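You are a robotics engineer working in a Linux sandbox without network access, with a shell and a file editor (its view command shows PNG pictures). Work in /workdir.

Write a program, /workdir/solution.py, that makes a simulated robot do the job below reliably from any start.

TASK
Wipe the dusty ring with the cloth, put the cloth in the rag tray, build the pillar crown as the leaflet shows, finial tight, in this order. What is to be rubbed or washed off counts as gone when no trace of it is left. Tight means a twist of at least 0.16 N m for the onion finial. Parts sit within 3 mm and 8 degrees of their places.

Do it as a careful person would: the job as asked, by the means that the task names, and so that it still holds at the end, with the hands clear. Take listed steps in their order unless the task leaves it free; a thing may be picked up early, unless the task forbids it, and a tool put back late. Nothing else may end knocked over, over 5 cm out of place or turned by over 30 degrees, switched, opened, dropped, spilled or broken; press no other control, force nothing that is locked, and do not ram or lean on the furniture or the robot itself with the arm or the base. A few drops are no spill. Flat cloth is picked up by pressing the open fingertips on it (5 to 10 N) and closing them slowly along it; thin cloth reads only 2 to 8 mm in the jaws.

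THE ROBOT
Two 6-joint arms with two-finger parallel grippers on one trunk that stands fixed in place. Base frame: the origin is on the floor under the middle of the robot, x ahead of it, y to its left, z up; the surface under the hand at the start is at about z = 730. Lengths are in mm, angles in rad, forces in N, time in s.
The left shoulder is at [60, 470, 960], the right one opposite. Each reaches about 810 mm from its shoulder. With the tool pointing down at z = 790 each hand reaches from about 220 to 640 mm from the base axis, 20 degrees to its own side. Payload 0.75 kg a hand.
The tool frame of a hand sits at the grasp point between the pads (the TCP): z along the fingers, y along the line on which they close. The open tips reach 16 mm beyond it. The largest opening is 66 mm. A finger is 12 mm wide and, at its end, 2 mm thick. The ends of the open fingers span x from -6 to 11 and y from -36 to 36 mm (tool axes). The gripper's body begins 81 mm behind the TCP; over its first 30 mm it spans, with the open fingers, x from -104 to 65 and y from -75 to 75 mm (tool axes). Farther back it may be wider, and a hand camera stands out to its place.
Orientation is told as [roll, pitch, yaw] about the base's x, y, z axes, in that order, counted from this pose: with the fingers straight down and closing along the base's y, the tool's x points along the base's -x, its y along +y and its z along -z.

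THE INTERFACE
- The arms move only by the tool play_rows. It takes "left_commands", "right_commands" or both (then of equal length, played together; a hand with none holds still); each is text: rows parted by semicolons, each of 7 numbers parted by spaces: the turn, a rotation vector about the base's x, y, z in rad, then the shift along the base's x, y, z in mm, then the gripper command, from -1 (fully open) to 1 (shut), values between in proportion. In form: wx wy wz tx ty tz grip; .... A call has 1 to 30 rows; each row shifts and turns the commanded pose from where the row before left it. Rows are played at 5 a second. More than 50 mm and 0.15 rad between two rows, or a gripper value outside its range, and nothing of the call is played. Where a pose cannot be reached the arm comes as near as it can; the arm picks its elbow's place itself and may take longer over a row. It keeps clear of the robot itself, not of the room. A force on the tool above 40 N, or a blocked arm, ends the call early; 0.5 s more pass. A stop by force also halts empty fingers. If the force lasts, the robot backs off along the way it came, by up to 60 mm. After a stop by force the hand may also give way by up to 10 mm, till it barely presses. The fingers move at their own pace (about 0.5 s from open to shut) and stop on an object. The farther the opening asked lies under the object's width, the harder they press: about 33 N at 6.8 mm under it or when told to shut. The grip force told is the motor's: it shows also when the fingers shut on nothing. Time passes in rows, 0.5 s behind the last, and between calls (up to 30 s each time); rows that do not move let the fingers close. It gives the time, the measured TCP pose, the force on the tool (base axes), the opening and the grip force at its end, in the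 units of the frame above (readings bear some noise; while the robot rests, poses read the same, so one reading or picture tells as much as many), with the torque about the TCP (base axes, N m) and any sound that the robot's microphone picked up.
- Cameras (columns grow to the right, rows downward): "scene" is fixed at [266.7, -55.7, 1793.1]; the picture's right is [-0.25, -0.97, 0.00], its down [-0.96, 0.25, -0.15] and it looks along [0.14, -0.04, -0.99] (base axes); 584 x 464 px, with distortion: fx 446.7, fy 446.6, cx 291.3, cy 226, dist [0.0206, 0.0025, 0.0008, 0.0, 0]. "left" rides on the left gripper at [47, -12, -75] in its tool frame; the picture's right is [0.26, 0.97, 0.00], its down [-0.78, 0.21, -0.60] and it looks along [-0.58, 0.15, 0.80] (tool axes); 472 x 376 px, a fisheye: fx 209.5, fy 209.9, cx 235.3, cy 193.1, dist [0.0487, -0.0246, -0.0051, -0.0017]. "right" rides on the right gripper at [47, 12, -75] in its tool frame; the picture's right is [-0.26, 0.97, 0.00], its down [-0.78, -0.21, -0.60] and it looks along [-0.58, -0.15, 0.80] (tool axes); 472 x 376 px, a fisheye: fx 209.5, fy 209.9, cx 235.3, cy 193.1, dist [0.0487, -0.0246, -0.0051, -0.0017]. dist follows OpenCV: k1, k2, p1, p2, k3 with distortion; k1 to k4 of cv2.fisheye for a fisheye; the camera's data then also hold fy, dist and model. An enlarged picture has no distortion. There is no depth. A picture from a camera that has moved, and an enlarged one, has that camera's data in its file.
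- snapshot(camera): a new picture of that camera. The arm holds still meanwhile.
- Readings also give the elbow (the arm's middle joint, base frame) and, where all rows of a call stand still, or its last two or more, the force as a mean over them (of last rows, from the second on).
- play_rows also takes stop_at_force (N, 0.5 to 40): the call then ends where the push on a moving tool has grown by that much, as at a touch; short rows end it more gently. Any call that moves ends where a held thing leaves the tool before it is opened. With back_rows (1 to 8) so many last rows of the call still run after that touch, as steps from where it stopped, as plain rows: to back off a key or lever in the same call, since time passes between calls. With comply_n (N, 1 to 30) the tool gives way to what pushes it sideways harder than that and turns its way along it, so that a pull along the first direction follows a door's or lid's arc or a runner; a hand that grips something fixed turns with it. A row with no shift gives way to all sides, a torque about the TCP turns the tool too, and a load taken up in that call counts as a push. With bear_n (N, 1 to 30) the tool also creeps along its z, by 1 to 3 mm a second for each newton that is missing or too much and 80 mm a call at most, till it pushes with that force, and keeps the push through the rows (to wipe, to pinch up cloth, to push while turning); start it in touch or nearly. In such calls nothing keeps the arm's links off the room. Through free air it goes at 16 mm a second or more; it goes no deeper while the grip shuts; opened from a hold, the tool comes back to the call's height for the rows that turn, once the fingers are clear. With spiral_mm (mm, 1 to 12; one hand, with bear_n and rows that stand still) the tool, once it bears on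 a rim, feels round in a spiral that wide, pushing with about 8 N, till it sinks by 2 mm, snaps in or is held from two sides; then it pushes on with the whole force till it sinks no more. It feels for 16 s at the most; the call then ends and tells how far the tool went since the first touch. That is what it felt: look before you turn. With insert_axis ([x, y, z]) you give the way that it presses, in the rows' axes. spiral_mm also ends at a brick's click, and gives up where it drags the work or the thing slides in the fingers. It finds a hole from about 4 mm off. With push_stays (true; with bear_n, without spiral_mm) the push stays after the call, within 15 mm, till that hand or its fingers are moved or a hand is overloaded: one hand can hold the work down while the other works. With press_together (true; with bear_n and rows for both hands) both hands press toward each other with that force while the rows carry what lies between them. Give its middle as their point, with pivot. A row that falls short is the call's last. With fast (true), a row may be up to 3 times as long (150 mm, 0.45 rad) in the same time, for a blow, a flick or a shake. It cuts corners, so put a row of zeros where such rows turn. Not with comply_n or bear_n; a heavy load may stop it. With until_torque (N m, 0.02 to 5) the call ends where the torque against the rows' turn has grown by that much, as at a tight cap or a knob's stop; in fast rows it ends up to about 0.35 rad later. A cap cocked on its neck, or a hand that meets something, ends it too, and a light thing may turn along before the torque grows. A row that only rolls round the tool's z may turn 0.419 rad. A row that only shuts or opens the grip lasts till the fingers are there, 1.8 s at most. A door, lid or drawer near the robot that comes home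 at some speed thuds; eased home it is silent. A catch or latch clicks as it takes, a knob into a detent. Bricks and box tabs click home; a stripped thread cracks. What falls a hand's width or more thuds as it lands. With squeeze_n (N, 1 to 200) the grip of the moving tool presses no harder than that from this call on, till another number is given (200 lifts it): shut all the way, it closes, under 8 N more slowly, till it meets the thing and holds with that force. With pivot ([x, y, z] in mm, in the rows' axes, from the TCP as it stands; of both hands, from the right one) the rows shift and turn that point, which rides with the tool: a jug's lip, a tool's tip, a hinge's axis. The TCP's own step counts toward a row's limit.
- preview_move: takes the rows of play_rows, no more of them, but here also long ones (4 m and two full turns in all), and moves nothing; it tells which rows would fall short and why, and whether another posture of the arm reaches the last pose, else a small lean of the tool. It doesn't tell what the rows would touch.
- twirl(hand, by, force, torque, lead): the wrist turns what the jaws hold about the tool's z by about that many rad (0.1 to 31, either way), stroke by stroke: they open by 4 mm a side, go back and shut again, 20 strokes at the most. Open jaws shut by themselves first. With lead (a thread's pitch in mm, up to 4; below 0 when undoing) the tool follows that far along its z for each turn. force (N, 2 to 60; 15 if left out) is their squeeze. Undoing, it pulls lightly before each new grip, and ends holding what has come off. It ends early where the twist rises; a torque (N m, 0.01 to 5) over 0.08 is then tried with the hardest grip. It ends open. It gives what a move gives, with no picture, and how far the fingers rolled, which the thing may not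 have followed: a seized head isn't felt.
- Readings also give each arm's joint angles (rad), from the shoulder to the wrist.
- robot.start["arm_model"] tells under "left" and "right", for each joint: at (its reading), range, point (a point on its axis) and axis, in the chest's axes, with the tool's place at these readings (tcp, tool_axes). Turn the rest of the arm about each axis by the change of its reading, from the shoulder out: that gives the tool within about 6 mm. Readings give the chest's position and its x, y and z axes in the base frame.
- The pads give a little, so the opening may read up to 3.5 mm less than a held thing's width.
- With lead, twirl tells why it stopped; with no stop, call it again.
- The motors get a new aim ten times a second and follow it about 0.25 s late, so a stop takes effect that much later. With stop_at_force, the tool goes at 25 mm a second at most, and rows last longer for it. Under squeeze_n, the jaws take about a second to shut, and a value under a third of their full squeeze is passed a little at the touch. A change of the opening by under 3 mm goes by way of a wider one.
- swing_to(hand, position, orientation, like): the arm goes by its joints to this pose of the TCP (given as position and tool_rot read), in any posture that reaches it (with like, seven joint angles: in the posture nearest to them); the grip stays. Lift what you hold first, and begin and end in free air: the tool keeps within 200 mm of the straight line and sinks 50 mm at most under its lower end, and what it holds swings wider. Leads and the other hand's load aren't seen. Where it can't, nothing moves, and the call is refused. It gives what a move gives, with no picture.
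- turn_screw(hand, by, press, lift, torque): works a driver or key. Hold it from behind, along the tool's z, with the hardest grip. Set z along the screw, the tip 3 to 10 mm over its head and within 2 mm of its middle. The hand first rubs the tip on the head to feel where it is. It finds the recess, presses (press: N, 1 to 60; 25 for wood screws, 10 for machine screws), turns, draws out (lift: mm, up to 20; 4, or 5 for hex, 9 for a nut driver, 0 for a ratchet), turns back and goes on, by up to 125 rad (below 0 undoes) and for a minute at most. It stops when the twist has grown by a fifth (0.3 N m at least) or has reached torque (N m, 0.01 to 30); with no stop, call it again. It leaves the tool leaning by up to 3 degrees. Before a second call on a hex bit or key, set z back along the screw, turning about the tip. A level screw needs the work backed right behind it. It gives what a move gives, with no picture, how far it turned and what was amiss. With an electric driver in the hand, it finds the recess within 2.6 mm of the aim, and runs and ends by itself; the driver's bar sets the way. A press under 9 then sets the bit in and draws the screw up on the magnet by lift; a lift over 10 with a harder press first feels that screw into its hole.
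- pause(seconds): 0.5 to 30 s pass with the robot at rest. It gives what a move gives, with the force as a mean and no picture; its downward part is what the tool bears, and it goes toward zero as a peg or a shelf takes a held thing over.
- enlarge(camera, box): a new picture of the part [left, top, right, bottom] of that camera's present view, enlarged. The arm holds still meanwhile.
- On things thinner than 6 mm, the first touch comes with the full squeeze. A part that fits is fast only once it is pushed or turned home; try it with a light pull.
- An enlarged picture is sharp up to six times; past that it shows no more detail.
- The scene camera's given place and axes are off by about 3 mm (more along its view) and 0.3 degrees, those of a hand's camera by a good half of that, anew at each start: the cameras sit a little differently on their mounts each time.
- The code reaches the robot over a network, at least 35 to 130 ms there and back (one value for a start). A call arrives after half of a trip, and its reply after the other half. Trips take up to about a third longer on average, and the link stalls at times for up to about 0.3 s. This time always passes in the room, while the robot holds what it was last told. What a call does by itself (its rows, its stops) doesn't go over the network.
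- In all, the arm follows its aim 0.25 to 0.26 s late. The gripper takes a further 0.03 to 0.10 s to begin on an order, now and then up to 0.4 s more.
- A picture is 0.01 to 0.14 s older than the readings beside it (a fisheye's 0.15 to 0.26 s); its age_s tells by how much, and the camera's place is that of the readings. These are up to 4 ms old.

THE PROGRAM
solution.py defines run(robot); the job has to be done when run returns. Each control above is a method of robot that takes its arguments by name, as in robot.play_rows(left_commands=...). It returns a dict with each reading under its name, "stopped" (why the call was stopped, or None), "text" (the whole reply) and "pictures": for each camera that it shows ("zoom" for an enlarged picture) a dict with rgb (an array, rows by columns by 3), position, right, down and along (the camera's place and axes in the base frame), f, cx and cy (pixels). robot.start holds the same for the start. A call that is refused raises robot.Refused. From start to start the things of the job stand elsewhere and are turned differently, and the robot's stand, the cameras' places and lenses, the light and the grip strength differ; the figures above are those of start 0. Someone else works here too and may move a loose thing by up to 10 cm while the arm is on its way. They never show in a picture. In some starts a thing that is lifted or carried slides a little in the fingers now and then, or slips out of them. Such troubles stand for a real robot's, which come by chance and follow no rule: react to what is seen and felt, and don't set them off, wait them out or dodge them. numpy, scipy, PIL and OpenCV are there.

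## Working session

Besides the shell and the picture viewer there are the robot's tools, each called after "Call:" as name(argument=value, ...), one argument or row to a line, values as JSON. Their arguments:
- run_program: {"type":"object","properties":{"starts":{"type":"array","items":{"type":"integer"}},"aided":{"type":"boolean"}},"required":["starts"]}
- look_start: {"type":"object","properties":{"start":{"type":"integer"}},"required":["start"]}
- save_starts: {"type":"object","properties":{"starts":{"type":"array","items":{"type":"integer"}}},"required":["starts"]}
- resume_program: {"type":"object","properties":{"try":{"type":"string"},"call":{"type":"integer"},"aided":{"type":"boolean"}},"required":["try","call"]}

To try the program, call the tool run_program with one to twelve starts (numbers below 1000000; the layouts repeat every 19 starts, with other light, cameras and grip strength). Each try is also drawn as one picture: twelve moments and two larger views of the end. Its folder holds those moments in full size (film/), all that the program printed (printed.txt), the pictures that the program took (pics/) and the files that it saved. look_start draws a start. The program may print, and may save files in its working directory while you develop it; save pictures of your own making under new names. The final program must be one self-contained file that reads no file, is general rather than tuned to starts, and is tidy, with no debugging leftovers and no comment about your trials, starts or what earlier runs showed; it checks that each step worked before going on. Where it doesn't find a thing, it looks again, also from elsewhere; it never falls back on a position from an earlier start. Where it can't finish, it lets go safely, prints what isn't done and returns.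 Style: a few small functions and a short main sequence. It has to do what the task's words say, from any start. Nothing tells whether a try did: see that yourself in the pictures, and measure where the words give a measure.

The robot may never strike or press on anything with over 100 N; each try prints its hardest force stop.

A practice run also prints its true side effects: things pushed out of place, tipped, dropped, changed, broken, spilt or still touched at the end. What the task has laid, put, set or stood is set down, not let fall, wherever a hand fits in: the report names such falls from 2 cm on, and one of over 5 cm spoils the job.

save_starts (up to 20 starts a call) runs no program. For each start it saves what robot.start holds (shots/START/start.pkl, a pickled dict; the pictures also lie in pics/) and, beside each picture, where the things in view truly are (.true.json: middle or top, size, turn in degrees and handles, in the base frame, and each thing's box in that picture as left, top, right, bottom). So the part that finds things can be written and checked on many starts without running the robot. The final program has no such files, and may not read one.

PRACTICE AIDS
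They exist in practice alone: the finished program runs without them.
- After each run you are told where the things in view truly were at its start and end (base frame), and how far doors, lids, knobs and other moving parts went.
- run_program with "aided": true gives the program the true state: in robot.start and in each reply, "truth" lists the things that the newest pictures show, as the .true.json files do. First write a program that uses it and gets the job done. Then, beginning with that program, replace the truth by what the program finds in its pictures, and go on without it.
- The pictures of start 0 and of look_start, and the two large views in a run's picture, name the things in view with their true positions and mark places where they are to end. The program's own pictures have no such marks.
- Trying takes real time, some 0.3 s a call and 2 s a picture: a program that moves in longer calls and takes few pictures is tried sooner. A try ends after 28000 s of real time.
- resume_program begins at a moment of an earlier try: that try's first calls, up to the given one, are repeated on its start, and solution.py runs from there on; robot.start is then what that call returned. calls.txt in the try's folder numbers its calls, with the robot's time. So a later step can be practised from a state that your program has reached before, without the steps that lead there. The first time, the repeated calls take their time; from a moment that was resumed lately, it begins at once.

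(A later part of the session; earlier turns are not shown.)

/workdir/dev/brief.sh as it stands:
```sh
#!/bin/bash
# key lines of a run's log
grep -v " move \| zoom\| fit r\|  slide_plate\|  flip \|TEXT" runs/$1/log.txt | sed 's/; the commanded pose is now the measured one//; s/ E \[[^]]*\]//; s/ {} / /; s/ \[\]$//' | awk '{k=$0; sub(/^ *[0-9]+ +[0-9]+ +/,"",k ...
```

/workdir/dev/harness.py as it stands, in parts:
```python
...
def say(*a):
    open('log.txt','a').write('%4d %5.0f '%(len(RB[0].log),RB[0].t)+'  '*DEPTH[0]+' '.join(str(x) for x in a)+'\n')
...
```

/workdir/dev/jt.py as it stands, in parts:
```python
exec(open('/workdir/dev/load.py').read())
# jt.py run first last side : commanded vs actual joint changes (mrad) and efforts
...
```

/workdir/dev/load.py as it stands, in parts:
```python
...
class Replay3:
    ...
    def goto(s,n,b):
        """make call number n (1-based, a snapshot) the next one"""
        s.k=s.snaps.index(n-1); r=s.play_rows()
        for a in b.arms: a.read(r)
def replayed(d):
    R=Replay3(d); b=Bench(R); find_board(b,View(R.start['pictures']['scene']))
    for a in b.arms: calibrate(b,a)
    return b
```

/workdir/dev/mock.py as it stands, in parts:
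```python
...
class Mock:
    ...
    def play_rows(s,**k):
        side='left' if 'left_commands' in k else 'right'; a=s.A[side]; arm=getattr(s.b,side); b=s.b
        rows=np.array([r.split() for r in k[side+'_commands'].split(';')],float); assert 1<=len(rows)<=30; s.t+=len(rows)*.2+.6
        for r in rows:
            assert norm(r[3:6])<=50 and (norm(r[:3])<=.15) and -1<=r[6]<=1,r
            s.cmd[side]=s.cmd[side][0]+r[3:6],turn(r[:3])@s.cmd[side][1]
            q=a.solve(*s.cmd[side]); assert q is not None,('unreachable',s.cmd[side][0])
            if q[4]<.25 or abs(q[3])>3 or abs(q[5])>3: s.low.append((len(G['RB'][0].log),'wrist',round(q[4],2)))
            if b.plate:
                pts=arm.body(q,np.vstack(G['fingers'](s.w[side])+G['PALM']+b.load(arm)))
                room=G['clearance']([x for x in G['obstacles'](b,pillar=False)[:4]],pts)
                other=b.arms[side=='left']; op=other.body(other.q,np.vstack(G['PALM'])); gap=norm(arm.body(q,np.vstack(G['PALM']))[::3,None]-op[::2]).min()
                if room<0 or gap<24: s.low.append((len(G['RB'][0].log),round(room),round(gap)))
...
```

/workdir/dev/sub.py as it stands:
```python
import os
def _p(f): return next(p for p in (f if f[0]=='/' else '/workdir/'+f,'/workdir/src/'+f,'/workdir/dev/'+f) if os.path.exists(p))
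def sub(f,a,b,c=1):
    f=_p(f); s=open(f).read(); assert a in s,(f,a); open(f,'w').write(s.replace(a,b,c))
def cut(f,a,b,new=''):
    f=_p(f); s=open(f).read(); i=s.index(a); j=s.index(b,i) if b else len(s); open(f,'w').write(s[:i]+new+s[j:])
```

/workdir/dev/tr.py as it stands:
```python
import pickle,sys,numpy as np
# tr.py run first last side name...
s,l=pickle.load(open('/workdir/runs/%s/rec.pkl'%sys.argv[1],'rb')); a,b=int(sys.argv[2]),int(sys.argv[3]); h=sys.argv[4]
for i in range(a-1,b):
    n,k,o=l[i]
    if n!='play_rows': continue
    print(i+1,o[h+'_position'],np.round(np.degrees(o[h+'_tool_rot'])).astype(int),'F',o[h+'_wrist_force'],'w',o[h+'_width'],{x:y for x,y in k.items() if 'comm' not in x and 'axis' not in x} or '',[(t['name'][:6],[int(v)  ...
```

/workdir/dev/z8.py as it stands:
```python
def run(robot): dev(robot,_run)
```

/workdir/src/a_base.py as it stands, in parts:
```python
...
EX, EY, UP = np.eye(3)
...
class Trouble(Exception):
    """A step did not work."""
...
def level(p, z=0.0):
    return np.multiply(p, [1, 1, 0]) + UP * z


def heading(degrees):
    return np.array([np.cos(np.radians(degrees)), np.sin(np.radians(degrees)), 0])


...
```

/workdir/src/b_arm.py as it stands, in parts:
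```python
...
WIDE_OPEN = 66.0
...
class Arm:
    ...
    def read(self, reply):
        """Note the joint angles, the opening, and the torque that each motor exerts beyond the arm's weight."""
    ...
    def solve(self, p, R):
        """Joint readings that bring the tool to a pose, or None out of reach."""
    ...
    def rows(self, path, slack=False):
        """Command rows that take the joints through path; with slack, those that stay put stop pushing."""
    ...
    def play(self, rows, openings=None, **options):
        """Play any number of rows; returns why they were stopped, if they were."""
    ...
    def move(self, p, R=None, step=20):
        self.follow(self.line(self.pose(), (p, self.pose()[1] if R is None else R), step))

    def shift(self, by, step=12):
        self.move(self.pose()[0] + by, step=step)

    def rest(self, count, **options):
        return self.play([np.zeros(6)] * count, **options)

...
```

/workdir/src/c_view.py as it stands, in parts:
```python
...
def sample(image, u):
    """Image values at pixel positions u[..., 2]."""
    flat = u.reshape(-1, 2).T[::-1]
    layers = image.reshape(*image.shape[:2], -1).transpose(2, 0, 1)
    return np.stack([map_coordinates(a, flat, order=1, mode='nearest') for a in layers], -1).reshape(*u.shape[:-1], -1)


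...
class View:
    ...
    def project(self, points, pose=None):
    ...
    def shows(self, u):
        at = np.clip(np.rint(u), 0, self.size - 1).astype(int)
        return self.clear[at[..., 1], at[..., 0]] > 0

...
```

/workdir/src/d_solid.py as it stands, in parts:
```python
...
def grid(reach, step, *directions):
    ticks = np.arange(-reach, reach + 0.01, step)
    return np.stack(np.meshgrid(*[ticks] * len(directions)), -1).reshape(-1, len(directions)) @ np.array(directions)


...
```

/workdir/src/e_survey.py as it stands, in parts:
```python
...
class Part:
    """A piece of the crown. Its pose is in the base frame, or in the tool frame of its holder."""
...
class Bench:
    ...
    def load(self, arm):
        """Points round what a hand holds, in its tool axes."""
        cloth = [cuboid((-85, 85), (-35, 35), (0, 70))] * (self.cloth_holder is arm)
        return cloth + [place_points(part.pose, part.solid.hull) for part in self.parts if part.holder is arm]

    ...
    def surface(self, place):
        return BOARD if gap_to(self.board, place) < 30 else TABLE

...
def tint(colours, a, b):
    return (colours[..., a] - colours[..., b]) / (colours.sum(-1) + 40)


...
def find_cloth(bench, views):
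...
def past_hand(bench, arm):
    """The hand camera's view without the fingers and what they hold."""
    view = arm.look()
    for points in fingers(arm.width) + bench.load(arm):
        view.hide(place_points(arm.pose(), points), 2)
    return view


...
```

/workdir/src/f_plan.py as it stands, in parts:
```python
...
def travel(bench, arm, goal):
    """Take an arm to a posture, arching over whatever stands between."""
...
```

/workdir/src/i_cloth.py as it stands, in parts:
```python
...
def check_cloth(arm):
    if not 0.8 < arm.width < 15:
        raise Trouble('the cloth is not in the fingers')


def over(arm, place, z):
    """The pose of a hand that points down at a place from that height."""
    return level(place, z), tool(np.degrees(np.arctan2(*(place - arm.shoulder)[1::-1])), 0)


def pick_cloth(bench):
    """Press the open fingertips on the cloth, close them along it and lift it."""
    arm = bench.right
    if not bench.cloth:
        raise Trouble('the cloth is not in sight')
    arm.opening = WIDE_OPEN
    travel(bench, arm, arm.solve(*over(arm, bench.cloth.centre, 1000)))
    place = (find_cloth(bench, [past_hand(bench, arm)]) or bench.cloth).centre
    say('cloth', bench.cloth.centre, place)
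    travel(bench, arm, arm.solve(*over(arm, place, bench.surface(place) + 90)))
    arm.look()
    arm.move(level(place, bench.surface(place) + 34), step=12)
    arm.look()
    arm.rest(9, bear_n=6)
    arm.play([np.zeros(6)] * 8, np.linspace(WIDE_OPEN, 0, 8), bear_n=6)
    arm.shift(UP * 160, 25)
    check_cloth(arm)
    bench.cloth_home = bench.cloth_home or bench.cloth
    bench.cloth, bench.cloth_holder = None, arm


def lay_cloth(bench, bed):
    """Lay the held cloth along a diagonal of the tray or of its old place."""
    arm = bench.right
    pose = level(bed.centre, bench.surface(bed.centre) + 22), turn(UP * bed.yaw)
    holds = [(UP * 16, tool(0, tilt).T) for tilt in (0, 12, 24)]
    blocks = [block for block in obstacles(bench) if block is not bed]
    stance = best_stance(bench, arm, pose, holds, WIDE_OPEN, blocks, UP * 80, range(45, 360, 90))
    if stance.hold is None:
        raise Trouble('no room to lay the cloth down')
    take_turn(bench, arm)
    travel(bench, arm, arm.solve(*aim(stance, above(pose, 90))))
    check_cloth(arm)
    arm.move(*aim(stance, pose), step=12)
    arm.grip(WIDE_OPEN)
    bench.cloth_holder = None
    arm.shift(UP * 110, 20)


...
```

View /tmp/a.png

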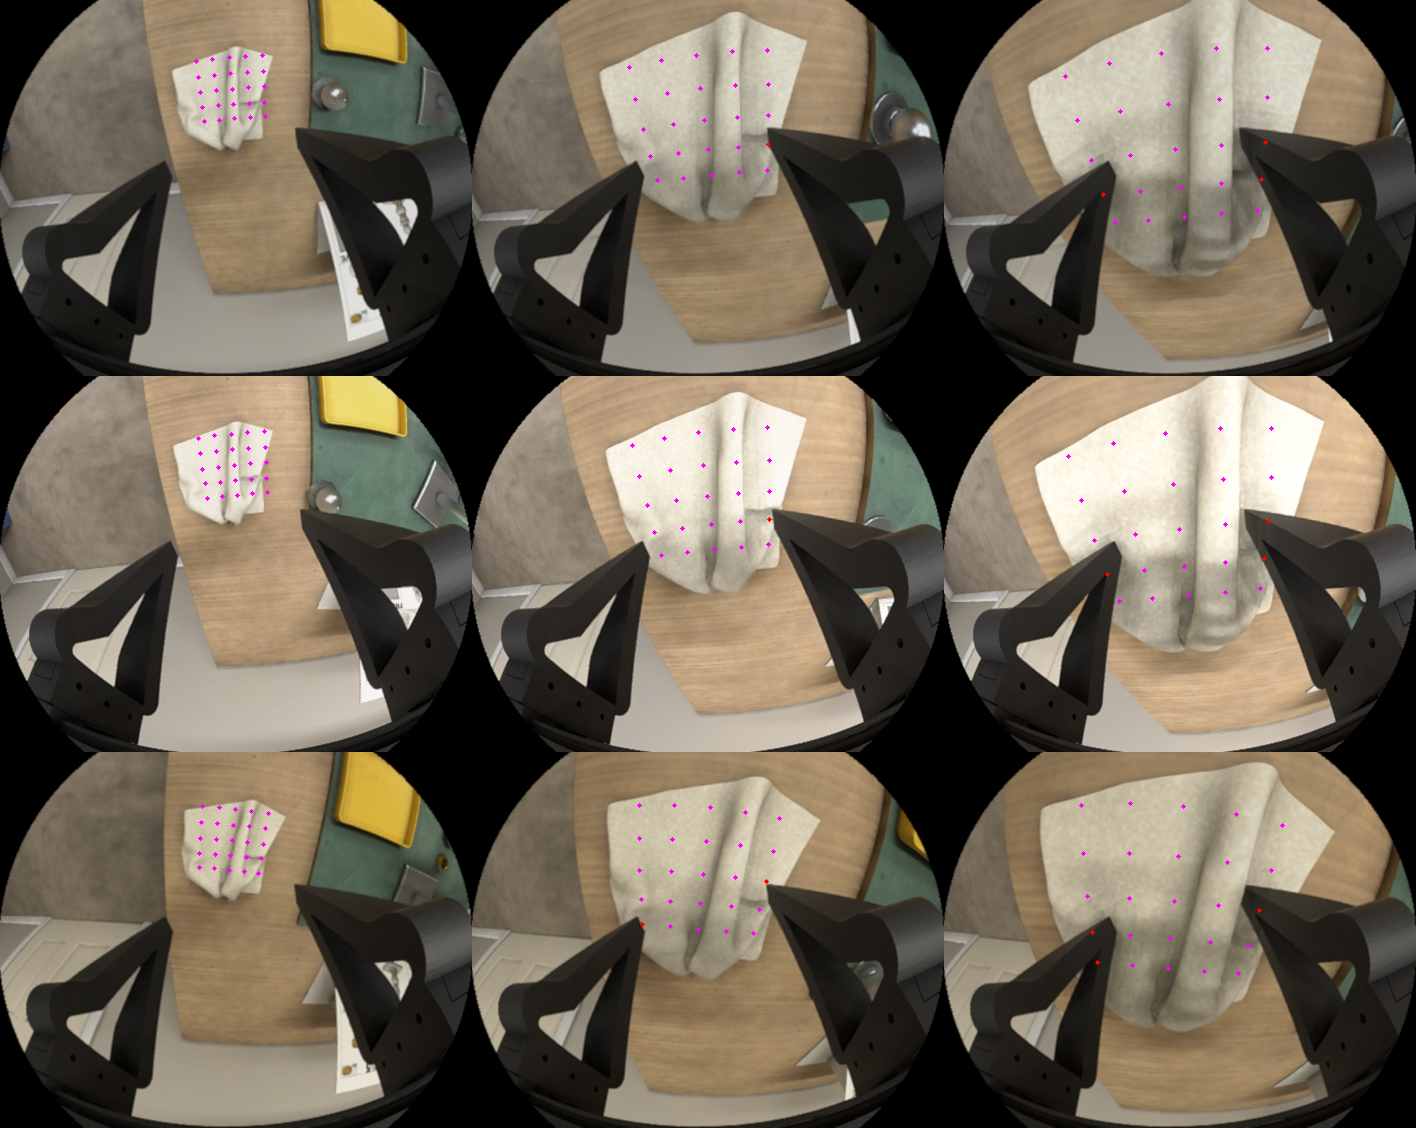

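```bash
cd /workdir && cat > /tmp/r4.py <<'E'
exec(open('/workdir/dev/load.py').read())
for run in ('040_start22','040_start19','040_start23'):
    b=replayed('runs/'+run); R=b.robot
    n=int([l for l in open('runs/%s/log.txt'%run) if ' cloth [' in l][0].split()[0])
    V=[]
    for k in [i+1 for i in R.snaps if i+1>=n][:3]:
        R.goto(k,b); V.append(past_hand(b,b.right))
    place=find_cloth(b,V[:1]).centre
    def hues(v,pl): 
        u=v.project(level(pl,740)+grid(40,8,EX,EY)); return np.where(v.shows(u),tint(sample(v.smooth,u),0,1),np.nan)
    h0=hues(V[0],place); h=hues(V[2],place); print(run,np.nanpercentile(h0,[5,50,95])*100,np.nanpercentile(h,[5,50,95])*100,np.mean(np.abs(h-h0)>0.03))
    print([round(np.mean(np.abs(hues(V[2],place+heading(a)*60)-h0)>0.03),2) for a in range(0,360,45)])
E
python3 /tmp/r4.py
```

```text
040_start22 [0.56 0.81 1.1 ] [0.65 1.05 1.61] 0.0
[np.float64(0.02), np.float64(0.07), np.float64(0.15), np.float64(0.14), np.float64(0.11), np.float64(0.33), np.float64(0.21), np.float64(0.03)]
040_start19 [0.65 0.94 1.54] [0.65 1.43 1.87] 0.0
[np.float64(0.03), np.float64(0.07), np.float64(0.15), np.float64(0.19), np.float64(0.13), np.float64(0.4), np.float64(0.17), np.float64(0.04)]
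040_start23 [1.35 1.58 1.91] [1.4  1.78 2.27] 0.0
[np.float64(0.0), np.float64(0.14), np.float64(0.07), np.float64(0.19), np.float64(0.09), np.float64(0.32), np.float64(0.31), np.float64(0.06)]
```

```bash
cd /workdir && sed -i 's/grid(40,8,EX,EY)/grid(72,8,EX,EY)/' /tmp/r4.py && python3 /tmp/r4.py | sed 's/np.float64//g'
```

```text
040_start22 [0.53 0.92 5.13] [0.57 1.09 5.13] 0.008310249307479225
[(0.23), (0.18), (0.17), (0.12), (0.11), (0.24), (0.19), (0.16)]
040_start19 [0.62 1.11 5.6 ] [0.15 1.53 5.57] 0.0110803324099723
[(0.25), (0.2), (0.18), (0.15), (0.11), (0.25), (0.19), (0.18)]
040_start23 [1.32 1.67 6.  ] [1.38 1.84 6.1 ] 0.008310249307479225
[(0.18), (0.21), (0.19), (0.14), (0.12), (0.26), (0.23), (0.16)]
```

```bash
cd /workdir && cat > /tmp/e4.py <<'E'
exec(open('/workdir/dev/sub.py').read())
cut('i_cloth.py','def pick_cloth','def lay_cloth','''def hues(view, points):
    u = view.project(points)
    return np.where(view.shows(u), tint(sample(view.smooth, u), 0, 1), np.nan)


def go_to_cloth(bench):
    """Find the cloth from above and go down over its middle; tells whether it still lies as it did."""
    arm = bench.right
    travel(bench, arm, arm.solve(*over(arm, bench.cloth.centre, 1000)))
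    view = past_hand(bench, arm)
    bench.cloth = find_cloth(bench, [view]) or bench.cloth
    place = level(bench.cloth.centre, bench.surface(bench.cloth.centre))
    travel(bench, arm, arm.solve(*over(arm, place, place[2] + 90)))
    arm.move(place + UP * 34, step=12)
    ground = place + UP * 10 + grid(72, 8, EX, EY)
    say('cloth', place, np.mean(np.abs(hues(past_hand(bench, arm), ground) - hues(view, ground)) > 0.03))
    return np.mean(np.abs(hues(past_hand(bench, arm), ground) - hues(view, ground)) > 0.03) < 0.07


def pick_cloth(bench):
    """Press the open fingertips on the cloth, close them along it and lift it."""
    arm = bench.right
    if not bench.cloth:
        raise Trouble('the cloth is not in sight')
    arm.opening = WIDE_OPEN
    if not go_to_cloth(bench):
        go_to_cloth(bench)
    arm.rest(9, bear_n=6)
    arm.play([np.zeros(6)] * 8, np.linspace(WIDE_OPEN, 0, 8), bear_n=6)
    arm.shift(UP * 160, 25)
    check_cloth(arm)
    bench.cloth_home = bench.cloth_home or bench.cloth
    bench.cloth, bench.cloth_holder = None, arm


''')
E
python3 /tmp/e4.py
dev/mk.sh dev/harness.py dev/z8.py && (timeout 500 python3 dev/mock.py 2 5 > /tmp/m1.txt 2>&1 &) ; timeout 500 python3 dev/mock.py 15 9 2>&1 | tail; cat /tmp/m1.txt; tail -5 /tmp/mock15/log.txt
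```

```text
Gave up, as the thread has not caught. Not done: screw on the finial.
15 t 812 calls 449 cpu 97 relays 1 low {}
Gave up, as the thread has not caught. Not done: screw on the finial.
9 t 865 calls 482 cpu 149 relays 2 low {}
Gave up, as the thread has not caught. Not done: screw on the finial.
2 t 822 calls 459 cpu 124 relays 1 low {}
Gave up, as the thread has not caught. Not done: screw on the finial.
5 t 816 calls 453 cpu 95 relays 1 low {}
 443   798      zoom q0.50 [508. 305. 767.] moved [0. 0. 0.] lean [ 0. -0.] 
 444   800     move l [508. 305. 782.] err [-0. -0. -0.] calls 1 E [-0.  -0.  -0.  -0.2 -0.  -0.3] w 49.2
 445   802     press 3 {} went [ 0. -0. -5.] E [-0.  -0.  -0.  -0.2 -0.  -0.3] w 49.2 ['']
 447   806     move l [508. 305. 869.] err [-0.  0. -0.] calls 1 E [-0.  -0.  -0.  -0.1 -0.  -0.3] w 66.0
 449   812 end; real 97 s
```

```bash
cd /workdir && python3 - <<'E'
exec(open('/workdir/dev/sub.py').read())
sub('dev/mock.py',"        for r in rows:\n            assert","        if getattr(s,'caught',0): rows[:,:6]=0\n        s.caught=bool(k.get('until_torque') and k.get('bear_n'))\n        for r in rows:\n            assert")
E
for r in runs/040_*; do tail -n1 $r/log.txt; ls -l --time-style=full-iso $r/log.txt | cut -c24-; done; timeout 400 python3 dev/mock.py 5 2>&1 | tail -3
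```

```text
 389   877 end; real 1918 s
t 23789 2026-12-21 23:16:33.177380579 +0000 runs/040_start19/log.txt
 522  1219 end; real 2441 s
t 33597 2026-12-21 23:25:16.961411715 +0000 runs/040_start22/log.txt
 457  1031 end; real 2135 s
t 29802 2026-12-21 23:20:07.969393347 +0000 runs/040_start23/log.txt
5 t 521 calls 276 cpu 57 relays 1 low {}
```

Call:
run_program(
  starts=[40,53,45,47,48,54],
  aided=true,
)

```text
start 40: the program ran to its end; ended at 834 s after 368 calls; force stops 6, the hardest at 40 N; side effects: crown finial is still touched; picture: runs/041_start40/film.png
truly, at the start (base frame, mm): cloth middle [502.0, -261.0, 741.0]; dusty ring middle [395.0, 283.0, 754.0], turned 12.0 degrees; rag tray top [333.0, -30.0, 746.0], turned -90.0 degrees; pillar plate middle [525.0, 112.0, 816.0], turned 100.0 degrees; brass band middle [383.0, 99.0, 750.0], turned 84.0 degrees; ribbed globe middle [345.0, 380.0, 764.0], turned 90.0 degrees; brass band middle [484.0, 214.0, 750.0], turned -87.0 degrees; bright ring middle [448.0, 449.0, 751.0], turned 141.0 degrees; onion finial middle [481.0, -30.0, 775.0], turned 111.0 degrees; rag tray middle [333.0, -30.0, 754.0], turned -90.0 degrees; green job board middle [413.0, 160.0, 736.0], turned -90.0 degrees
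truly, at the end (base frame, mm): cloth middle [348.0, -36.0, 762.0]; dusty ring middle [407.0, 177.0, 767.0], turned 138.0 degrees; rag tray top [334.0, -30.0, 746.0], turned -90.0 degrees; pillar plate middle [407.0, 175.0, 818.0], turned 176.0 degrees; brass band middle [407.0, 176.0, 787.0], turned -66.0 degrees; ribbed globe middle [407.0, 175.0, 817.0], turned 70.0 degrees; brass band middle [406.0, 174.0, 847.0], turned 119.0 degrees; bright ring middle [407.0, 174.0, 867.0], turned 171.0 degrees; onion finial middle [407.0, 173.0, 921.0], turned -168.0 degrees; green job board middle [414.0, 160.0, 736.0], turned -90.0 degrees; rag tray middle [334.0, -30.0, 754.0], turned -90.0 degrees; leaflet middle [775.0, 173.0, 863.0], turned -100.0 degrees
Gave up, as stopped in row 5 (left hand): the force on the tool passed its limit at 40 N (the readings are from after the stop); the commanded pose is now the measured one. Not done: screw on the finial.
The hands are not put away, as stopped in row 4 (left hand): the force on the tool passed its limit at 40 N (the readings are from after the stop); the commanded pose is now the measured one.

start 53: the program ran to its end; ended at 450 s after 203 calls; force stops 0; side effects: crown ring low is still touched; picture: runs/041_start53/film.png
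truly, at the start (base frame, mm): cloth middle [552.0, -311.0, 741.0]; dusty ring middle [392.0, 95.0, 754.0], turned 81.0 degrees; rag tray top [383.0, -80.0, 746.0], turned -90.0 degrees; pillar plate middle [580.0, 73.0, 816.0], turned -154.0 degrees; brass band middle [300.0, 145.0, 750.0], turned 117.0 degrees; ribbed globe middle [576.0, 292.0, 764.0], turned -103.0 degrees; brass band middle [477.0, 200.0, 750.0], turned -23.0 degrees; bright ring middle [339.0, 273.0, 754.0], turned 116.0 degrees; onion finial middle [598.0, -187.0, 771.0], turned -48.0 degrees; rag tray middle [383.0, -80.0, 754.0], turned -90.0 degrees; green job board middle [463.0, 110.0, 736.0], turned -90.0 degrees
truly, at the end (base frame, mm): cloth middle [402.0, -86.0, 764.0]; dusty ring middle [385.0, 164.0, 1069.0], turned 83.0 degrees; rag tray top [383.0, -80.0, 746.0], turned -90.0 degrees; pillar plate middle [580.0, 73.0, 816.0], turned -154.0 degrees; brass band middle [300.0, 145.0, 750.0], turned 117.0 degrees; ribbed globe middle [576.0, 292.0, 764.0], turned -103.0 degrees; brass band middle [477.0, 200.0, 750.0], turned -23.0 degrees; bright ring middle [339.0, 273.0, 754.0], turned 116.0 degrees; onion finial middle [598.0, -187.0, 771.0], turned -48.0 degrees; rag tray middle [383.0, -80.0, 754.0], turned -90.0 degrees; green job board middle [463.0, 110.0, 736.0], turned -90.0 degrees
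Gave up, as no way to bring the dusty ring to the left hand. Not done: fit the dusty ring, fit the first band, fit the globe, fit the second band, fit the bright ring, screw on the finial.
The hands are not put away, as no way to bring the dusty ring to the left hand.

start 45: the program ran to its end; ended at 1135 s after 434 calls; force stops 0; side effects: none; picture: runs/041_start45/film.png
truly, at the start (base frame, mm): cloth middle [552.0, -411.0, 741.0]; dusty ring middle [436.0, 12.0, 754.0], turned 29.0 degrees; rag tray top [383.0, -180.0, 746.0], turned -90.0 degrees; pillar plate middle [554.0, -110.0, 816.0], turned -98.0 degrees; brass band middle [348.0, 161.0, 750.0], turned 152.0 degrees; ribbed globe middle [611.0, 95.0, 764.0], turned -55.0 degrees; brass band middle [457.0, 119.0, 750.0], turned 143.0 degrees; bright ring middle [546.0, 224.0, 754.0], turned -122.0 degrees; onion finial middle [349.0, -46.0, 775.0], turned 5.0 degrees; rag tray middle [383.0, -180.0, 754.0], turned -90.0 degrees; green job board middle [463.0, 10.0, 736.0], turned -90.0 degrees
truly, at the end (base frame, mm): cloth middle [399.0, -176.0, 763.0]; dusty ring middle [444.0, 127.0, 766.0], turned 164.0 degrees; rag tray top [383.0, -180.0, 746.0], turned -90.0 degrees; pillar plate middle [444.0, 127.0, 816.0], turned -126.0 degrees; brass band middle [444.0, 127.0, 786.0], turned 55.0 degrees; ribbed globe middle [443.0, 127.0, 816.0], turned -120.0 degrees; brass band middle [443.0, 127.0, 846.0], turned 60.0 degrees; bright ring middle [443.0, 127.0, 866.0], turned 150.0 degrees; onion finial middle [444.0, 127.0, 912.0], turned -99.0 degrees

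start 47: the program ran to its end; ended at 523 s after 227 calls; force stops 0; side effects: crown ring low is still touched; picture: runs/041_start47/film.png
truly, at the start (base frame, mm): cloth middle [552.0, -411.0, 741.0]; dusty ring middle [363.0, 237.0, 754.0], turned 70.0 degrees; rag tray top [366.0, -118.0, 746.0], turned -180.0 degrees; pillar plate middle [569.0, -79.0, 816.0], turned -114.0 degrees; brass band middle [642.0, 217.0, 750.0], turned -159.0 degrees; ribbed globe middle [488.0, 274.0, 764.0], turned -179.0 degrees; brass band middle [532.0, 65.0, 750.0], turned 177.0 degrees; bright ring middle [378.0, 107.0, 754.0], turned -24.0 degrees; onion finial middle [520.0, -221.0, 775.0], turned 159.0 degrees; green job board middle [457.0, 16.0, 736.0], turned -91.0 degrees; rag tray middle [366.0, -118.0, 754.0], turned -180.0 degrees
truly, at the end (base frame, mm): cloth middle [376.0, -108.0, 765.0]; dusty ring middle [383.0, 166.0, 1068.0], turned 22.0 degrees; rag tray top [366.0, -118.0, 746.0], turned -180.0 degrees; pillar plate middle [531.0, 46.0, 816.0], turned -114.0 degrees; brass band middle [583.0, 226.0, 750.0], turned -159.0 degrees; ribbed globe middle [488.0, 274.0, 764.0], turned -179.0 degrees; brass band middle [555.0, 161.0, 750.0], turned -162.0 degrees; bright ring middle [378.0, 107.0, 754.0], turned -24.0 degrees; onion finial middle [520.0, -221.0, 775.0], turned 159.0 degrees; rag tray middle [366.0, -118.0, 754.0], turned -180.0 degrees; green job board middle [457.0, 16.0, 736.0], turned -91.0 degrees
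Gave up, as no way to bring the dusty ring to the left hand. Not done: fit the dusty ring, fit the first band, fit the globe, fit the second band, fit the bright ring, screw on the finial.
The hands are not put away, as no way to bring the dusty ring to the left hand.

start 48: the program ran to its end; ended at 626 s after 278 calls; force stops 0; side effects: none; picture: runs/041_start48/film.png
truly, at the start (base frame, mm): cloth middle [502.0, -411.0, 741.0]; dusty ring middle [285.0, 28.0, 754.0], turned -132.0 degrees; rag tray top [333.0, -180.0, 746.0], turned -90.0 degrees; pillar plate middle [546.0, -89.0, 816.0], turned 102.0 degrees; brass band middle [571.0, 100.0, 750.0], turned 55.0 degrees; ribbed globe middle [381.0, -12.0, 764.0], turned -132.0 degrees; brass band middle [430.0, 282.0, 750.0], turned 115.0 degrees; bright ring middle [384.0, 177.0, 754.0], turned -91.0 degrees; onion finial middle [539.0, -227.0, 775.0], turned -54.0 degrees; rag tray middle [333.0, -180.0, 754.0], turned -90.0 degrees; green job board middle [413.0, 10.0, 736.0], turned -90.0 degrees
truly, at the end (base frame, mm): cloth middle [470.0, -353.0, 754.0]; dusty ring middle [429.0, -332.0, 742.0], turned -169.0 degrees; rag tray top [333.0, -180.0, 746.0], turned -90.0 degrees; pillar plate middle [493.0, -1.0, 816.0], turned 101.0 degrees; brass band middle [571.0, 100.0, 750.0], turned 55.0 degrees; ribbed globe middle [381.0, -12.0, 764.0], turned -132.0 degrees; brass band middle [430.0, 282.0, 750.0], turned 115.0 degrees; bright ring middle [384.0, 177.0, 754.0], turned -91.0 degrees; onion finial middle [539.0, -227.0, 775.0], turned -54.0 degrees
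Gave up, as the dusty ring is not in sight. Not done: wipe the dusty ring, put the cloth in the tray, fit the dusty ring, fit the first band, fit the globe, fit the second band, fit the bright ring, screw on the finial.

start 54: the program ran to its end; ended at 1022 s after 404 calls; force stops 0; side effects: none; picture: runs/041_start54/film.png
truly, at the start (base frame, mm): cloth middle [552.0, -411.0, 741.0]; dusty ring middle [318.0, 177.0, 754.0], turned 170.0 degrees; rag tray top [383.0, -180.0, 746.0], turned -90.0 degrees; pillar plate middle [553.0, -20.0, 816.0], turned -90.0 degrees; brass band middle [524.0, 147.0, 750.0], turned -19.0 degrees; ribbed globe middle [526.0, 220.0, 764.0], turned 87.0 degrees; brass band middle [399.0, 170.0, 750.0], turned -153.0 degrees; bright ring middle [436.0, -33.0, 754.0], turned 77.0 degrees; onion finial middle [542.0, -133.0, 775.0], turned -77.0 degrees; rag tray middle [383.0, -180.0, 754.0], turned -90.0 degrees; green job board middle [463.0, 10.0, 736.0], turned -90.0 degrees
truly, at the end (base frame, mm): cloth middle [406.0, -184.0, 765.0]; dusty ring middle [436.0, 140.0, 766.0], turned 75.0 degrees; rag tray top [383.0, -180.0, 746.0], turned -90.0 degrees; pillar plate middle [435.0, 140.0, 816.0], turned -95.0 degrees; brass band middle [435.0, 140.0, 846.0], turned -7.0 degrees; ribbed globe middle [435.0, 140.0, 816.0], turned 172.0 degrees; brass band middle [435.0, 140.0, 786.0], turned 132.0 degrees; bright ring middle [435.0, 140.0, 866.0], turned -96.0 degrees; onion finial middle [435.0, 140.0, 912.0], turned -70.0 degrees
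```

```bash
cd /workdir; for s in 40 53 45 47 48 54; do tail -n1 runs/041_start$s/log.txt; done; echo; bash dev/brief.sh 041_start53 | sed -n 4,30p; echo; bash dev/brief.sh 041_start47 | sed -n 4,36p; echo;  bash dev/brief.sh 041_start48 | sed -n 4,60p
```

```text
 368   834 end; real 2183 s
 203   450 end; real 1403 s
 434  1135 end; real 2430 s
 227   523 end; real 1516 s
 278   626 end; real 1732 s
 404  1022 end; real 2434 s

  41    81 slide_plate 665
  41    81 wipe dusty ring
  41    81   present dusty ring
  41    81     pick dusty ring cost 2.3 left tilt 41 az 10
  57   136   pick_cloth
  62   145     cloth [ 536.4 -302.   730. ] 0.01662049861495845
  91   207   shines [ 2.  3. 35. 27.]
  91   207 stow_cloth
  91   207   lay_cloth 
  98   234   tray [385.  -67.5   0. ] Block(centre=array([385. , -72.5,   0. ]), size=(160, 160), yaw=np.float64(0.0), radius=0, top=767.0) Block(cent
  98   234 fit dusty ring
  98   234   TROUBLE no way to bring the dusty ring to the left hand
  98   234 take_stock
 103   252   survey
 118   275   TROUBLE no way to bring the dusty ring to the left hand
 118   275 take_stock
 123   294   survey
 138   315   TROUBLE no way to bring the dusty ring to the left hand
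 138   315 take_stock
 143   333   survey
 158   354   TROUBLE no way to bring the dusty ring to the left hand
 158   354 take_stock
 163   372   survey
 178   393   TROUBLE no way to bring the dusty ring to the left hand
 178   393 take_stock
 183   412   survey
 198   433   TROUBLE no way to bring the dusty ring to the left hand

  45   108 slide_plate 665
  45   108   relay second band 
  45   108     pick second band cost 1.3 left tilt 35 az -10
  55   153     set_down second band [555.2 164.7   0. ]
  60   162       press 3 went [ 1.1 -0.5 -0.3] w 35.2
  73   213 wipe dusty ring
  73   213   present dusty ring
  73   213     pick dusty ring cost 2.1 left tilt 45 az 60
  91   260   pick_cloth
  96   269     cloth [ 538.3 -407.9  730. ] 0.030470914127423823
 124   329   shines [ 2.  4. 28. 32.]
 124   329 stow_cloth
 124   329   lay_cloth 
 131   355   tray [ 370.  -112.5    0. ] Block(centre=array([ 370., -115.,    0.]), size=(160, 160), yaw=np.float64(0.0), radius=0, top=767.0) Block(c
 131   355 fit dusty ring
 131   355   thread dusty ring
 136   372     TROUBLE the dusty ring has shifted in the fingers
 136   372 take_stock
 142   388   survey
 154   390   TROUBLE no way to bring the dusty ring to the left hand
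 154   390 take_stock
 159   414   survey
 171   417   TROUBLE no way to bring the dusty ring to the left hand
 171   417 take_stock
 176   441   survey
 188   444   TROUBLE no way to bring the dusty ring to the left hand
 188   444 take_stock
 193   467   survey
 205   470   TROUBLE no way to bring the dusty ring to the left hand
 205   470 take_stock
 210   496   survey
 222   499   TROUBLE no way to bring the dusty ring to the left hand
 222   499 withdraw

  40    83 slide_plate 665
  50   150 wipe dusty ring
  50   150   present dusty ring
  50   150     pick dusty ring cost 2.1 left tilt 45 az -130
  68   202   pick_cloth
  73   211     cloth [ 475.8 -408.2  730. ] 0.013850415512465374
  91   249   STOP stopped in row 5 (left hand): the held thing left the tool
  92   250   TROUBLE stopped in row 5 (left hand): the held thing left the tool
  92   250 take_stock
  99   268   lay_cloth 
 105   292   survey
 133   344 wipe dusty ring
 133   344   present dusty ring
 133   344     TROUBLE the dusty ring is not in sight
 133   344 take_stock
 139   357   survey
 167   400 wipe dusty ring
 167   400   present dusty ring
 167   400     TROUBLE the dusty ring is not in sight
 167   400 take_stock
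 173   413   survey
 201   462 wipe dusty ring
 201   462   present dusty ring
 201   462     TROUBLE the dusty ring is not in sight
 201   462 take_stock
 207   475   survey
 235   524 wipe dusty ring
 235   524   present dusty ring
 235   524     TROUBLE the dusty ring is not in sight
 235   524 take_stock
 241   538   survey
 270   601 wipe dusty ring
 270   601   present dusty ring
 270   601     TROUBLE the dusty ring is not in sight
 270   601 withdraw
 278   626 end; real 1732 s
```

```bash
cd /workdir && grep -n "start_finial" -A50 runs/041_start40/log.txt | cut -c1-220 | sed 's/; the commanded pose is now the measured one//' | tail -42; grep -h "height\|TROUBLE\|shines\|cloth \[" runs/041_start{40,45,54}/log.txt | cut -c1-150
```

```text
231- 295   710         fit r26h67 q0.34 [476.2 -28.1 771. ] moved [-0.7  0.6  0.6] lean [-1.7 -0.5] vs true [-5.7  0.6  0.5] tilt 0
232- 296   710          zoom q0.39 [476.  -27.9 771.2] moved [-0.3  0.2  0.2] lean [ 0.4 -0.2] vs true [-4.8  0.9  0.7] tilt 0
233- 296   710       set_down finial [303.5 105.8   0. ]
234- 298   717         fit r26h67 q0.37 [303.6 105.6 763.8] moved [-1. -0. -1.] lean [ 2.4 -0.6] vs true [-4.   0.3  1.2] tilt 3
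235- 299   717          zoom q0.43 [303.4 105.7 764.3] moved [-0.2  0.1  0.6] lean [2.6 0.2] vs true [-4.1  0.8  1.8] tilt 3
236- 300   720         move r [303.6 104.1 789.7] err [ 0.5 -2.4 -3.6] calls 1 E [ 0.2  2.4  0.3 -0.1  0.3 -0. ] w 40.4
237- 301   722         press 3 {} went [ 0.1  0.9 -0.2] E [ 0.3  4.4 -0.  -0.1 -0.1 -0. ] w 40.4 []
238- 303   726         move r [304.  101.9 875.1] err [0.1 0.7 1. ] calls 1 E [ 0.2 -4.5 -2.4 -0.   0.4 -0. ] w 66.2
239- 303   726     pick finial cost 0.0 left tilt 0 az -60
240- 307   741       fit r26h67 q0.44 [305.5 103.6 742.2] moved [ 2.  -2.2  0.2] lean [-0.1  0.4] vs true [-3.5 -0.2  0.7] tilt 0
241- 308   743       move l [305.5 103.8 854.2] err [-0.8  1.1  0.5] calls 1 E [ 0.2  2.3 -1.7 -0.1 -0.4  0. ] w 66.1
242- 309   743       fit r26h67 q0.42 [305.6 103.7 742.6] moved [0.2 0.1 0.5] lean [-0.2  0.8] vs true [-3.5  0.1  1.1] tilt 0
243- 310   743        zoom q0.48 [306.  104.4 743. ] moved [0.4 0.7 0.4] lean [-0.5  0.3] vs true [-3.3  0.5  1.5] tilt 0
244- 311   747       move l [305.7 104.5 778. ] err [ 0.9 -2.4  1.3] calls 1 E [ 0.6  2.4  1.9 -0.1 -0.4 -0.1] w 66.1
245- 313   750       move l [306.6 102.1 808.8] err [ 1.6 -3.1  5.5] calls 1 E [ 0.1 -4.5 -2.4  0.1  0.3  0. ] w 38.3
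246- 314   750       fit r26h67 q0.38 [308.3 100.3 779.2] moved [ 0.7 -0.2  1.2] lean [-1.2  2.5] vs true [-3.4  0.8  2.6] tilt 1
247- 315   750        zoom q0.46 [308.5 100.5 779.1] moved [ 0.2  0.2 -0.1] lean [-1.   2.1] vs true [-3.1  0.7  2.6] tilt 1
248- 317   756     fit r26h67 q0.36 [443.3 100.2 900.6] moved [-0.3  0.1 -0.4] lean [ 1.1 -0.7] vs true [-1.1 -0.2  0.1] tilt 2
249- 318   756      zoom q0.44 [444.2 100.8 900.7] moved [0.9 0.6 0.1] lean [-0.4 -2.2] vs true [-1.  -0.5  0.2] tilt 2
250- 318   756     fit r30h149 q0.51 [471.3 142.  743. ] moved [2.  0.2 1. ] lean [0.1 0. ] vs true [-2.6  0.   1.5] tilt 0
251- 319   756      zoom q0.51 [469.2 142.1 742.7] moved [-2.1  0.  -0.3] lean [ 1.  -0.1] vs true [-3.5 -0.1  1.2] tilt 0
252- 320   762     move l [470.4 140.3 947.2] err [-0.3  0.5 -1.8] calls 1 E [-0.3 -4.8 -0.4  0.2  0.4 -0. ] w 38.3
253- 321   764     move l [470.3 140.3 941.4] err [-0.7  0.4 -4.2] calls 1 E [-0.2  1.8  1.7 -0.  -0.3  0. ] w 38.3
254- 322   765     move l [470.2 140.3 933.2] err [-0.5  0.1 -4.4] calls 1 E [-0.3  1.8  1.   0.1 -0.2 -0. ] w 38.3
255- 323   768     press 5 {} went [ 0.7 -0.2 -7. ] E [-0.   3.8  2.5 -0.1  0.1 -0. ] w 38.5 []
256- 323   768     height 143.5405266033265
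257- 326   774     move l [470.8 141.1 934.9] err [-1.8  0.5 -6.5] calls 1 E [-0.  -8.9 -7.6  0.1  0.4  0. ] w 38.6
258- 326   774     height 142.72786656846404 150.14371728715878
259- 326   774     TROUBLE the thread has not caught
260- 326   774   TROUBLE the thread has not caught
261- 326   774 take_stock
262- 331   784   move l [469.1 141.4 940. ] err [-3.   1.7 -8. ] calls 1 E [-0.1 -6.2 -7.1  0.1  0.5 -0. ] w 38.6
263- 332   787   STOP stopped in row 7 (left hand): the force on the tool passed its limit at 40 N (the readings are from after the stop)
264- 332   787   TEXT stops so far: 1, the hardest at 40 N
265- 333   788   TEXT stops so far: 1, the hardest at 40 N
266- 333   788   TROUBLE stopped in row 7 (left hand): the force on the tool passed its limit at 40 N (the readings are from after the stop)
267- 333   788 take_stock
268- 334   789   TEXT stops so far: 1, the hardest at 40 N
269- 335   790   TEXT stops so far: 1, the hardest at 40 N
270- 336   791   TEXT stops so far: 1, the hardest at 40 N
271- 337   792   TEXT stops so far: 1, the hardest at 40 N
272- 338   794   TEXT stops so far: 1, the hardest at 40 N
  62   151     cloth [ 477.4 -260.8  730. ] 0.008310249307479225
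  91   214   shines [ 2.  2. 29. 30.]
 102   257     TROUBLE the dusty ring has shifted in the fingers
 102   257   TROUBLE the dusty ring has shifted in the fingers
 323   768     height 143.5405266033265
 326   774     height 142.72786656846404 150.14371728715878
 326   774     TROUBLE the thread has not caught
 326   774   TROUBLE the thread has not caught
 333   788   TROUBLE stopped in row 7 (left hand): the force on the tool passed its limit at 40 N (the readings are from after the stop); the commande
 340   798   TROUBLE stopped in row 6 (left hand): the force on the tool passed its limit at 40 N (the readings are from after the stop); the commande
 347   807   TROUBLE stopped in row 5 (left hand): the force on the tool passed its limit at 40 N (the readings are from after the stop); the commande
 354   816   TROUBLE stopped in row 5 (left hand): the force on the tool passed its limit at 40 N (the readings are from after the stop); the commande
 361   826   TROUBLE stopped in row 5 (left hand): the force on the tool passed its limit at 40 N (the readings are from after the stop); the commande
 368   834   TROUBLE stopped in row 4 (left hand): the force on the tool passed its limit at 40 N (the readings are from after the stop); the commande
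  91   262     cloth [ 542.6 -404.9  730. ] 0.0110803324099723
 120   320   shines [ 2.  3. 20. 15.]
 347   870     height 139.02179935650815
 350   878     height 138.3863965087304 145.12167361704678
  73   207     cloth [ 534.4 -412.4  730. ] 0.04155124653739612
 102   266   shines [ 2.  3. 24. 24.]
 314   751     height 145.37804770154332
 317   758     height 144.95338961785 147.39753638373656
```

```bash
cd /workdir && python3 dev/tr.py 041_start48 78 97 left dusty cloth | cut -c1-200; echo; python3 dev/tr.py 041_start48 86 92 right | cut -c1-200; for s in 40 53 45 47 48 54; do echo $s; grep -A40 "cloth \[" runs/041_start$s/log.txt | grep "zoom" | head -5 | cut -c1-140; done
```

```text
78 [403.7, 1.1, 922.5] [ 90  58 171] F [-1.4, 0.7, 2.3] w 59.0  [('cloth', [434, -100, 956], None), ('dusty ', [397, -10, 923], 126)]
82 [403.7, 1.2, 922.1] [ 90  58 171] F [-1.9, 2.4, 1.7] w 59.0  [('cloth', [409, -28, 905], None), ('dusty ', [397, -10, 922], 126)]
83 [404.2, 2.1, 916.9] [ 89  57 171] F [-0.2, 0.2, -0.9] w 59.0  [('cloth', [401, -32, 898], None), ('dusty ', [398, -8, 918], 114)]
84 [405.1, -4.7, 929.9] [ 93  56 174] F [3.7, -14.5, 4.6] w 59.5  [('cloth', [408, -84, 946], None), ('dusty ', [400, -14, 932], 115)]
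85 [405.1, -4.8, 930.3] [ 93  56 174] F [4.1, -14.2, 4.9] w 59.5  [('cloth', [408, -84, 946], None), ('dusty ', [400, -15, 932], 115)]
89 [405.1, 0.2, 925.5] [ 90  58 171] F [3.9, -2.0, 2.8] w 59.5  [('cloth', [414, -39, 906], None), ('dusty ', [400, -9, 928], 115)]
90 [412.5, 7.2, 919.0] [ 90  57 173] F [0.9, 3.3, 0.2] w 0.0  [('cloth', [404, -31, 885], None), ('dusty ', [405, -3, 861], 108)]
91 [404.7, 2.7, 917.8] [ 90  57 171] F [-2.6, 2.8, 0.4] w 0.0  [('cloth', [418, -79, 925], None), ('dusty ', [406, -49, 901], 114)]
92 [404.8, 2.7, 917.9] [ 90  57 171] F [-3.0, 0.3, -0.1] w 0.0  [('cloth', [416, -79, 925], None), ('dusty ', [406, -50, 901], 118)]
93 [404.8, 2.7, 918.0] [ 90  57 171] F [-0.7, 0.4, 1.0] w 0.0 {'squeeze_n': 200} [('cloth', [417, -79, 925], None), ('dusty ', [406, -50, 901], 118)]
94 [404.9, 2.7, 918.0] [ 90  57 171] F [-1.1, 0.3, 0.7] w 0.0 {'squeeze_n': 200} [('cloth', [417, -79, 925], None), ('dusty ', [406, -50, 901], 118)]
95 [404.9, 2.7, 918.2] [ 90  57 171] F [-1.7, 1.5, 0.2] w 0.0  [('cloth', [427, -139, 959], None), ('dusty ', [416, -110, 935], 118)]
96 [405.0, 2.7, 918.3] [ 90  57 171] F [-1.7, -0.1, 0.6] w 0.0  [('cloth', [402, -186, 1046], None), ('dusty ', [377, -176, 995], 120)]
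97 [405.1, 2.6, 918.4] [ 90  57 171] F [-1.6, 1.7, 0.7] w 66.0  [('cloth', [402, -186, 1046], None), ('dusty ', [377, -176, 995], 120)]

89 [422.6, -37.2, 937.5] [ 58  34 -13] F [1.3, -0.2, 5.8] w 2.8  []
90 [410.4, -34.0, 923.6] [ 57  35 -13] F [-19.8, -9.7, 0.5] w 2.4  []
91 [425.5, -83.1, 965.0] [ 59  34 -13] F [-12.1, -6.1, 1.0] w 2.7  []
92 [425.5, -81.3, 964.4] [ 59  34 -13] F [-10.1, -7.8, 1.8] w 2.7  []
40
  69   168    zoom q0.23 [389.9 -19.  933.8] moved [-0.7 -0.7 -0.3] lean [-10.9  44.5] vs true [-5.3  0.4  5.6] tilt 126
  76   182    zoom q0.18 [393.4 -18.1 927.7] moved [-0.6  0.2 -0.3] lean [-16.4  37.4] vs true [-4.1 -1.2  3.3] tilt 132
  83   195    zoom q0.20 [392.8 -16.4 923.5] moved [-0.2  0.4 -0.1] lean [-17.   36.1] vs true [-3.8  0.2  1.9] tilt 136
  90   214    zoom q0.12 [393.2 -15.6 921.7] moved [-0.1 -0.4 -0.8] lean [-17.2  36. ] vs true [-4.4  0.9  2.1] tilt 137
 102   257      zoom q0.16 [518.7 118.7 901.8] moved [-0.  -0.2  0.6] lean [ 0.2 -1.7] vs true [-1.3  2.3 -0.2] tilt 2
53
  69   160    zoom q0.24 [391.9 -16.4 937.3] moved [-0.1  0.2 -0. ] lean [-11.   45.7] vs true [-0.4  8.2  5.5] tilt 124
  76   174    zoom q0.27 [393.7 -13.8 927.1] moved [-0.3 -0.  -0.1] lean [-14.9  42.2] vs true [0.6 9.1 1.6] tilt 129
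  83   188    zoom q0.16 [395.3  -9.9 927.5] moved [-0.5 -0.6 -0.6] lean [-18.7  35.6] vs true [ 1.4 10.5  4. ] tilt 131
  90   207    zoom q0.23 [391.7 -12.4 924.1] moved [-0.5 -0.7 -0.5] lean [-23.7  24.8] vs true [-0.2  7.8  0.5] tilt 143
45
  98   273    zoom q0.24 [392.5 -17.1 934. ] moved [-0.3  0.  -0.1] lean [-12.5  46.1] vs true [4.8 4.6 6.4] tilt 122
 105   287    zoom q0.26 [390.5 -15.1 922.8] moved [-0.5 -0.2 -0.1] lean [-13.4  46. ] vs true [4.7 6.5 2.2] tilt 122
 112   301    zoom q0.22 [390.3 -16.6 919.7] moved [-0.   0.5 -0.1] lean [-11.   49.4] vs true [4.  4.7 2.1] tilt 116
 119   320    zoom q0.19 [388.  -18.3 915.1] moved [0.3 0.6 0.3] lean [-4.5 54.5] vs true [3.  3.1 0.5] tilt 108
 131   358      zoom q0.31 [339.   44.3 762.3] moved [ 0.   0.2 -0.1] lean [ 0.5 -0.9] vs true [8.1 7.1 1.3] tilt 1
47
 103   281    zoom q0.22 [390.4 -18.3 936.7] moved [-0.3 -0.  -0.1] lean [-12.7  43.8] vs true [0.7 1.9 7.5] tilt 126
 110   296    zoom q0.19 [391.2 -14.6 926.9] moved [-0.4 -0.5 -0. ] lean [-17.1  39. ] vs true [0.6 3.5 1.8] tilt 132
 117   310    zoom q0.15 [390.6 -13.8 923.2] moved [-0.5  0.1 -0.2] lean [-18.5  36.6] vs true [0.7 3.9 1.8] tilt 134
 136   372      zoom q0.30 [529.7  55.6 899.8] moved [-2.6  0.4 -0.4] lean [14.1  1. ] vs true [2.7 5.8 1.5] tilt 10
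48
  80   222    zoom q0.24 [388.6 -17.4 936.4] moved [-0.6 -0.7 -0.2] lean [-11.6  44.6] vs true [-10.8   2.    6.3] tilt 126
  87   237    zoom q0.26 [390.7 -21.3 938.4] moved [-0.5  0.6 -0.5] lean [-8.5 50.5] vs true [-11.1   4.2   1. ] tilt 115
54
  80   218    zoom q0.24 [389.1 -15.  934.3] moved [-0.7 -0.7 -0.3] lean [-12.5  44.4] vs true [-3.5 -0.7  9.2] tilt 126
  87   232    zoom q0.25 [389.5 -12.8 924.4] moved [-0.5 -0.2 -0.3] lean [-14.7  42.9] vs true [-3.6  1.2  5.1] tilt 127
  94   246    zoom q0.24 [390.3 -13.9 928.4] moved [-0.2 -0.   0. ] lean [-15.4  41.8] vs true [-2.9  0.8  4.9] tilt 128
 101   266    zoom q0.18 [390.6 -13.4 936. ] moved [-0.8 -1.9 -1.2] lean [-18.4  35.3] vs true [-2.2  0.   5.4] tilt 133
 114   313      zoom q0.25 [306.2  36.4 762.5] moved [-0.4 -0.6 -0.6] lean [3.3 1.4] vs true [-2.1 -0.3  2.5] tilt 4
```

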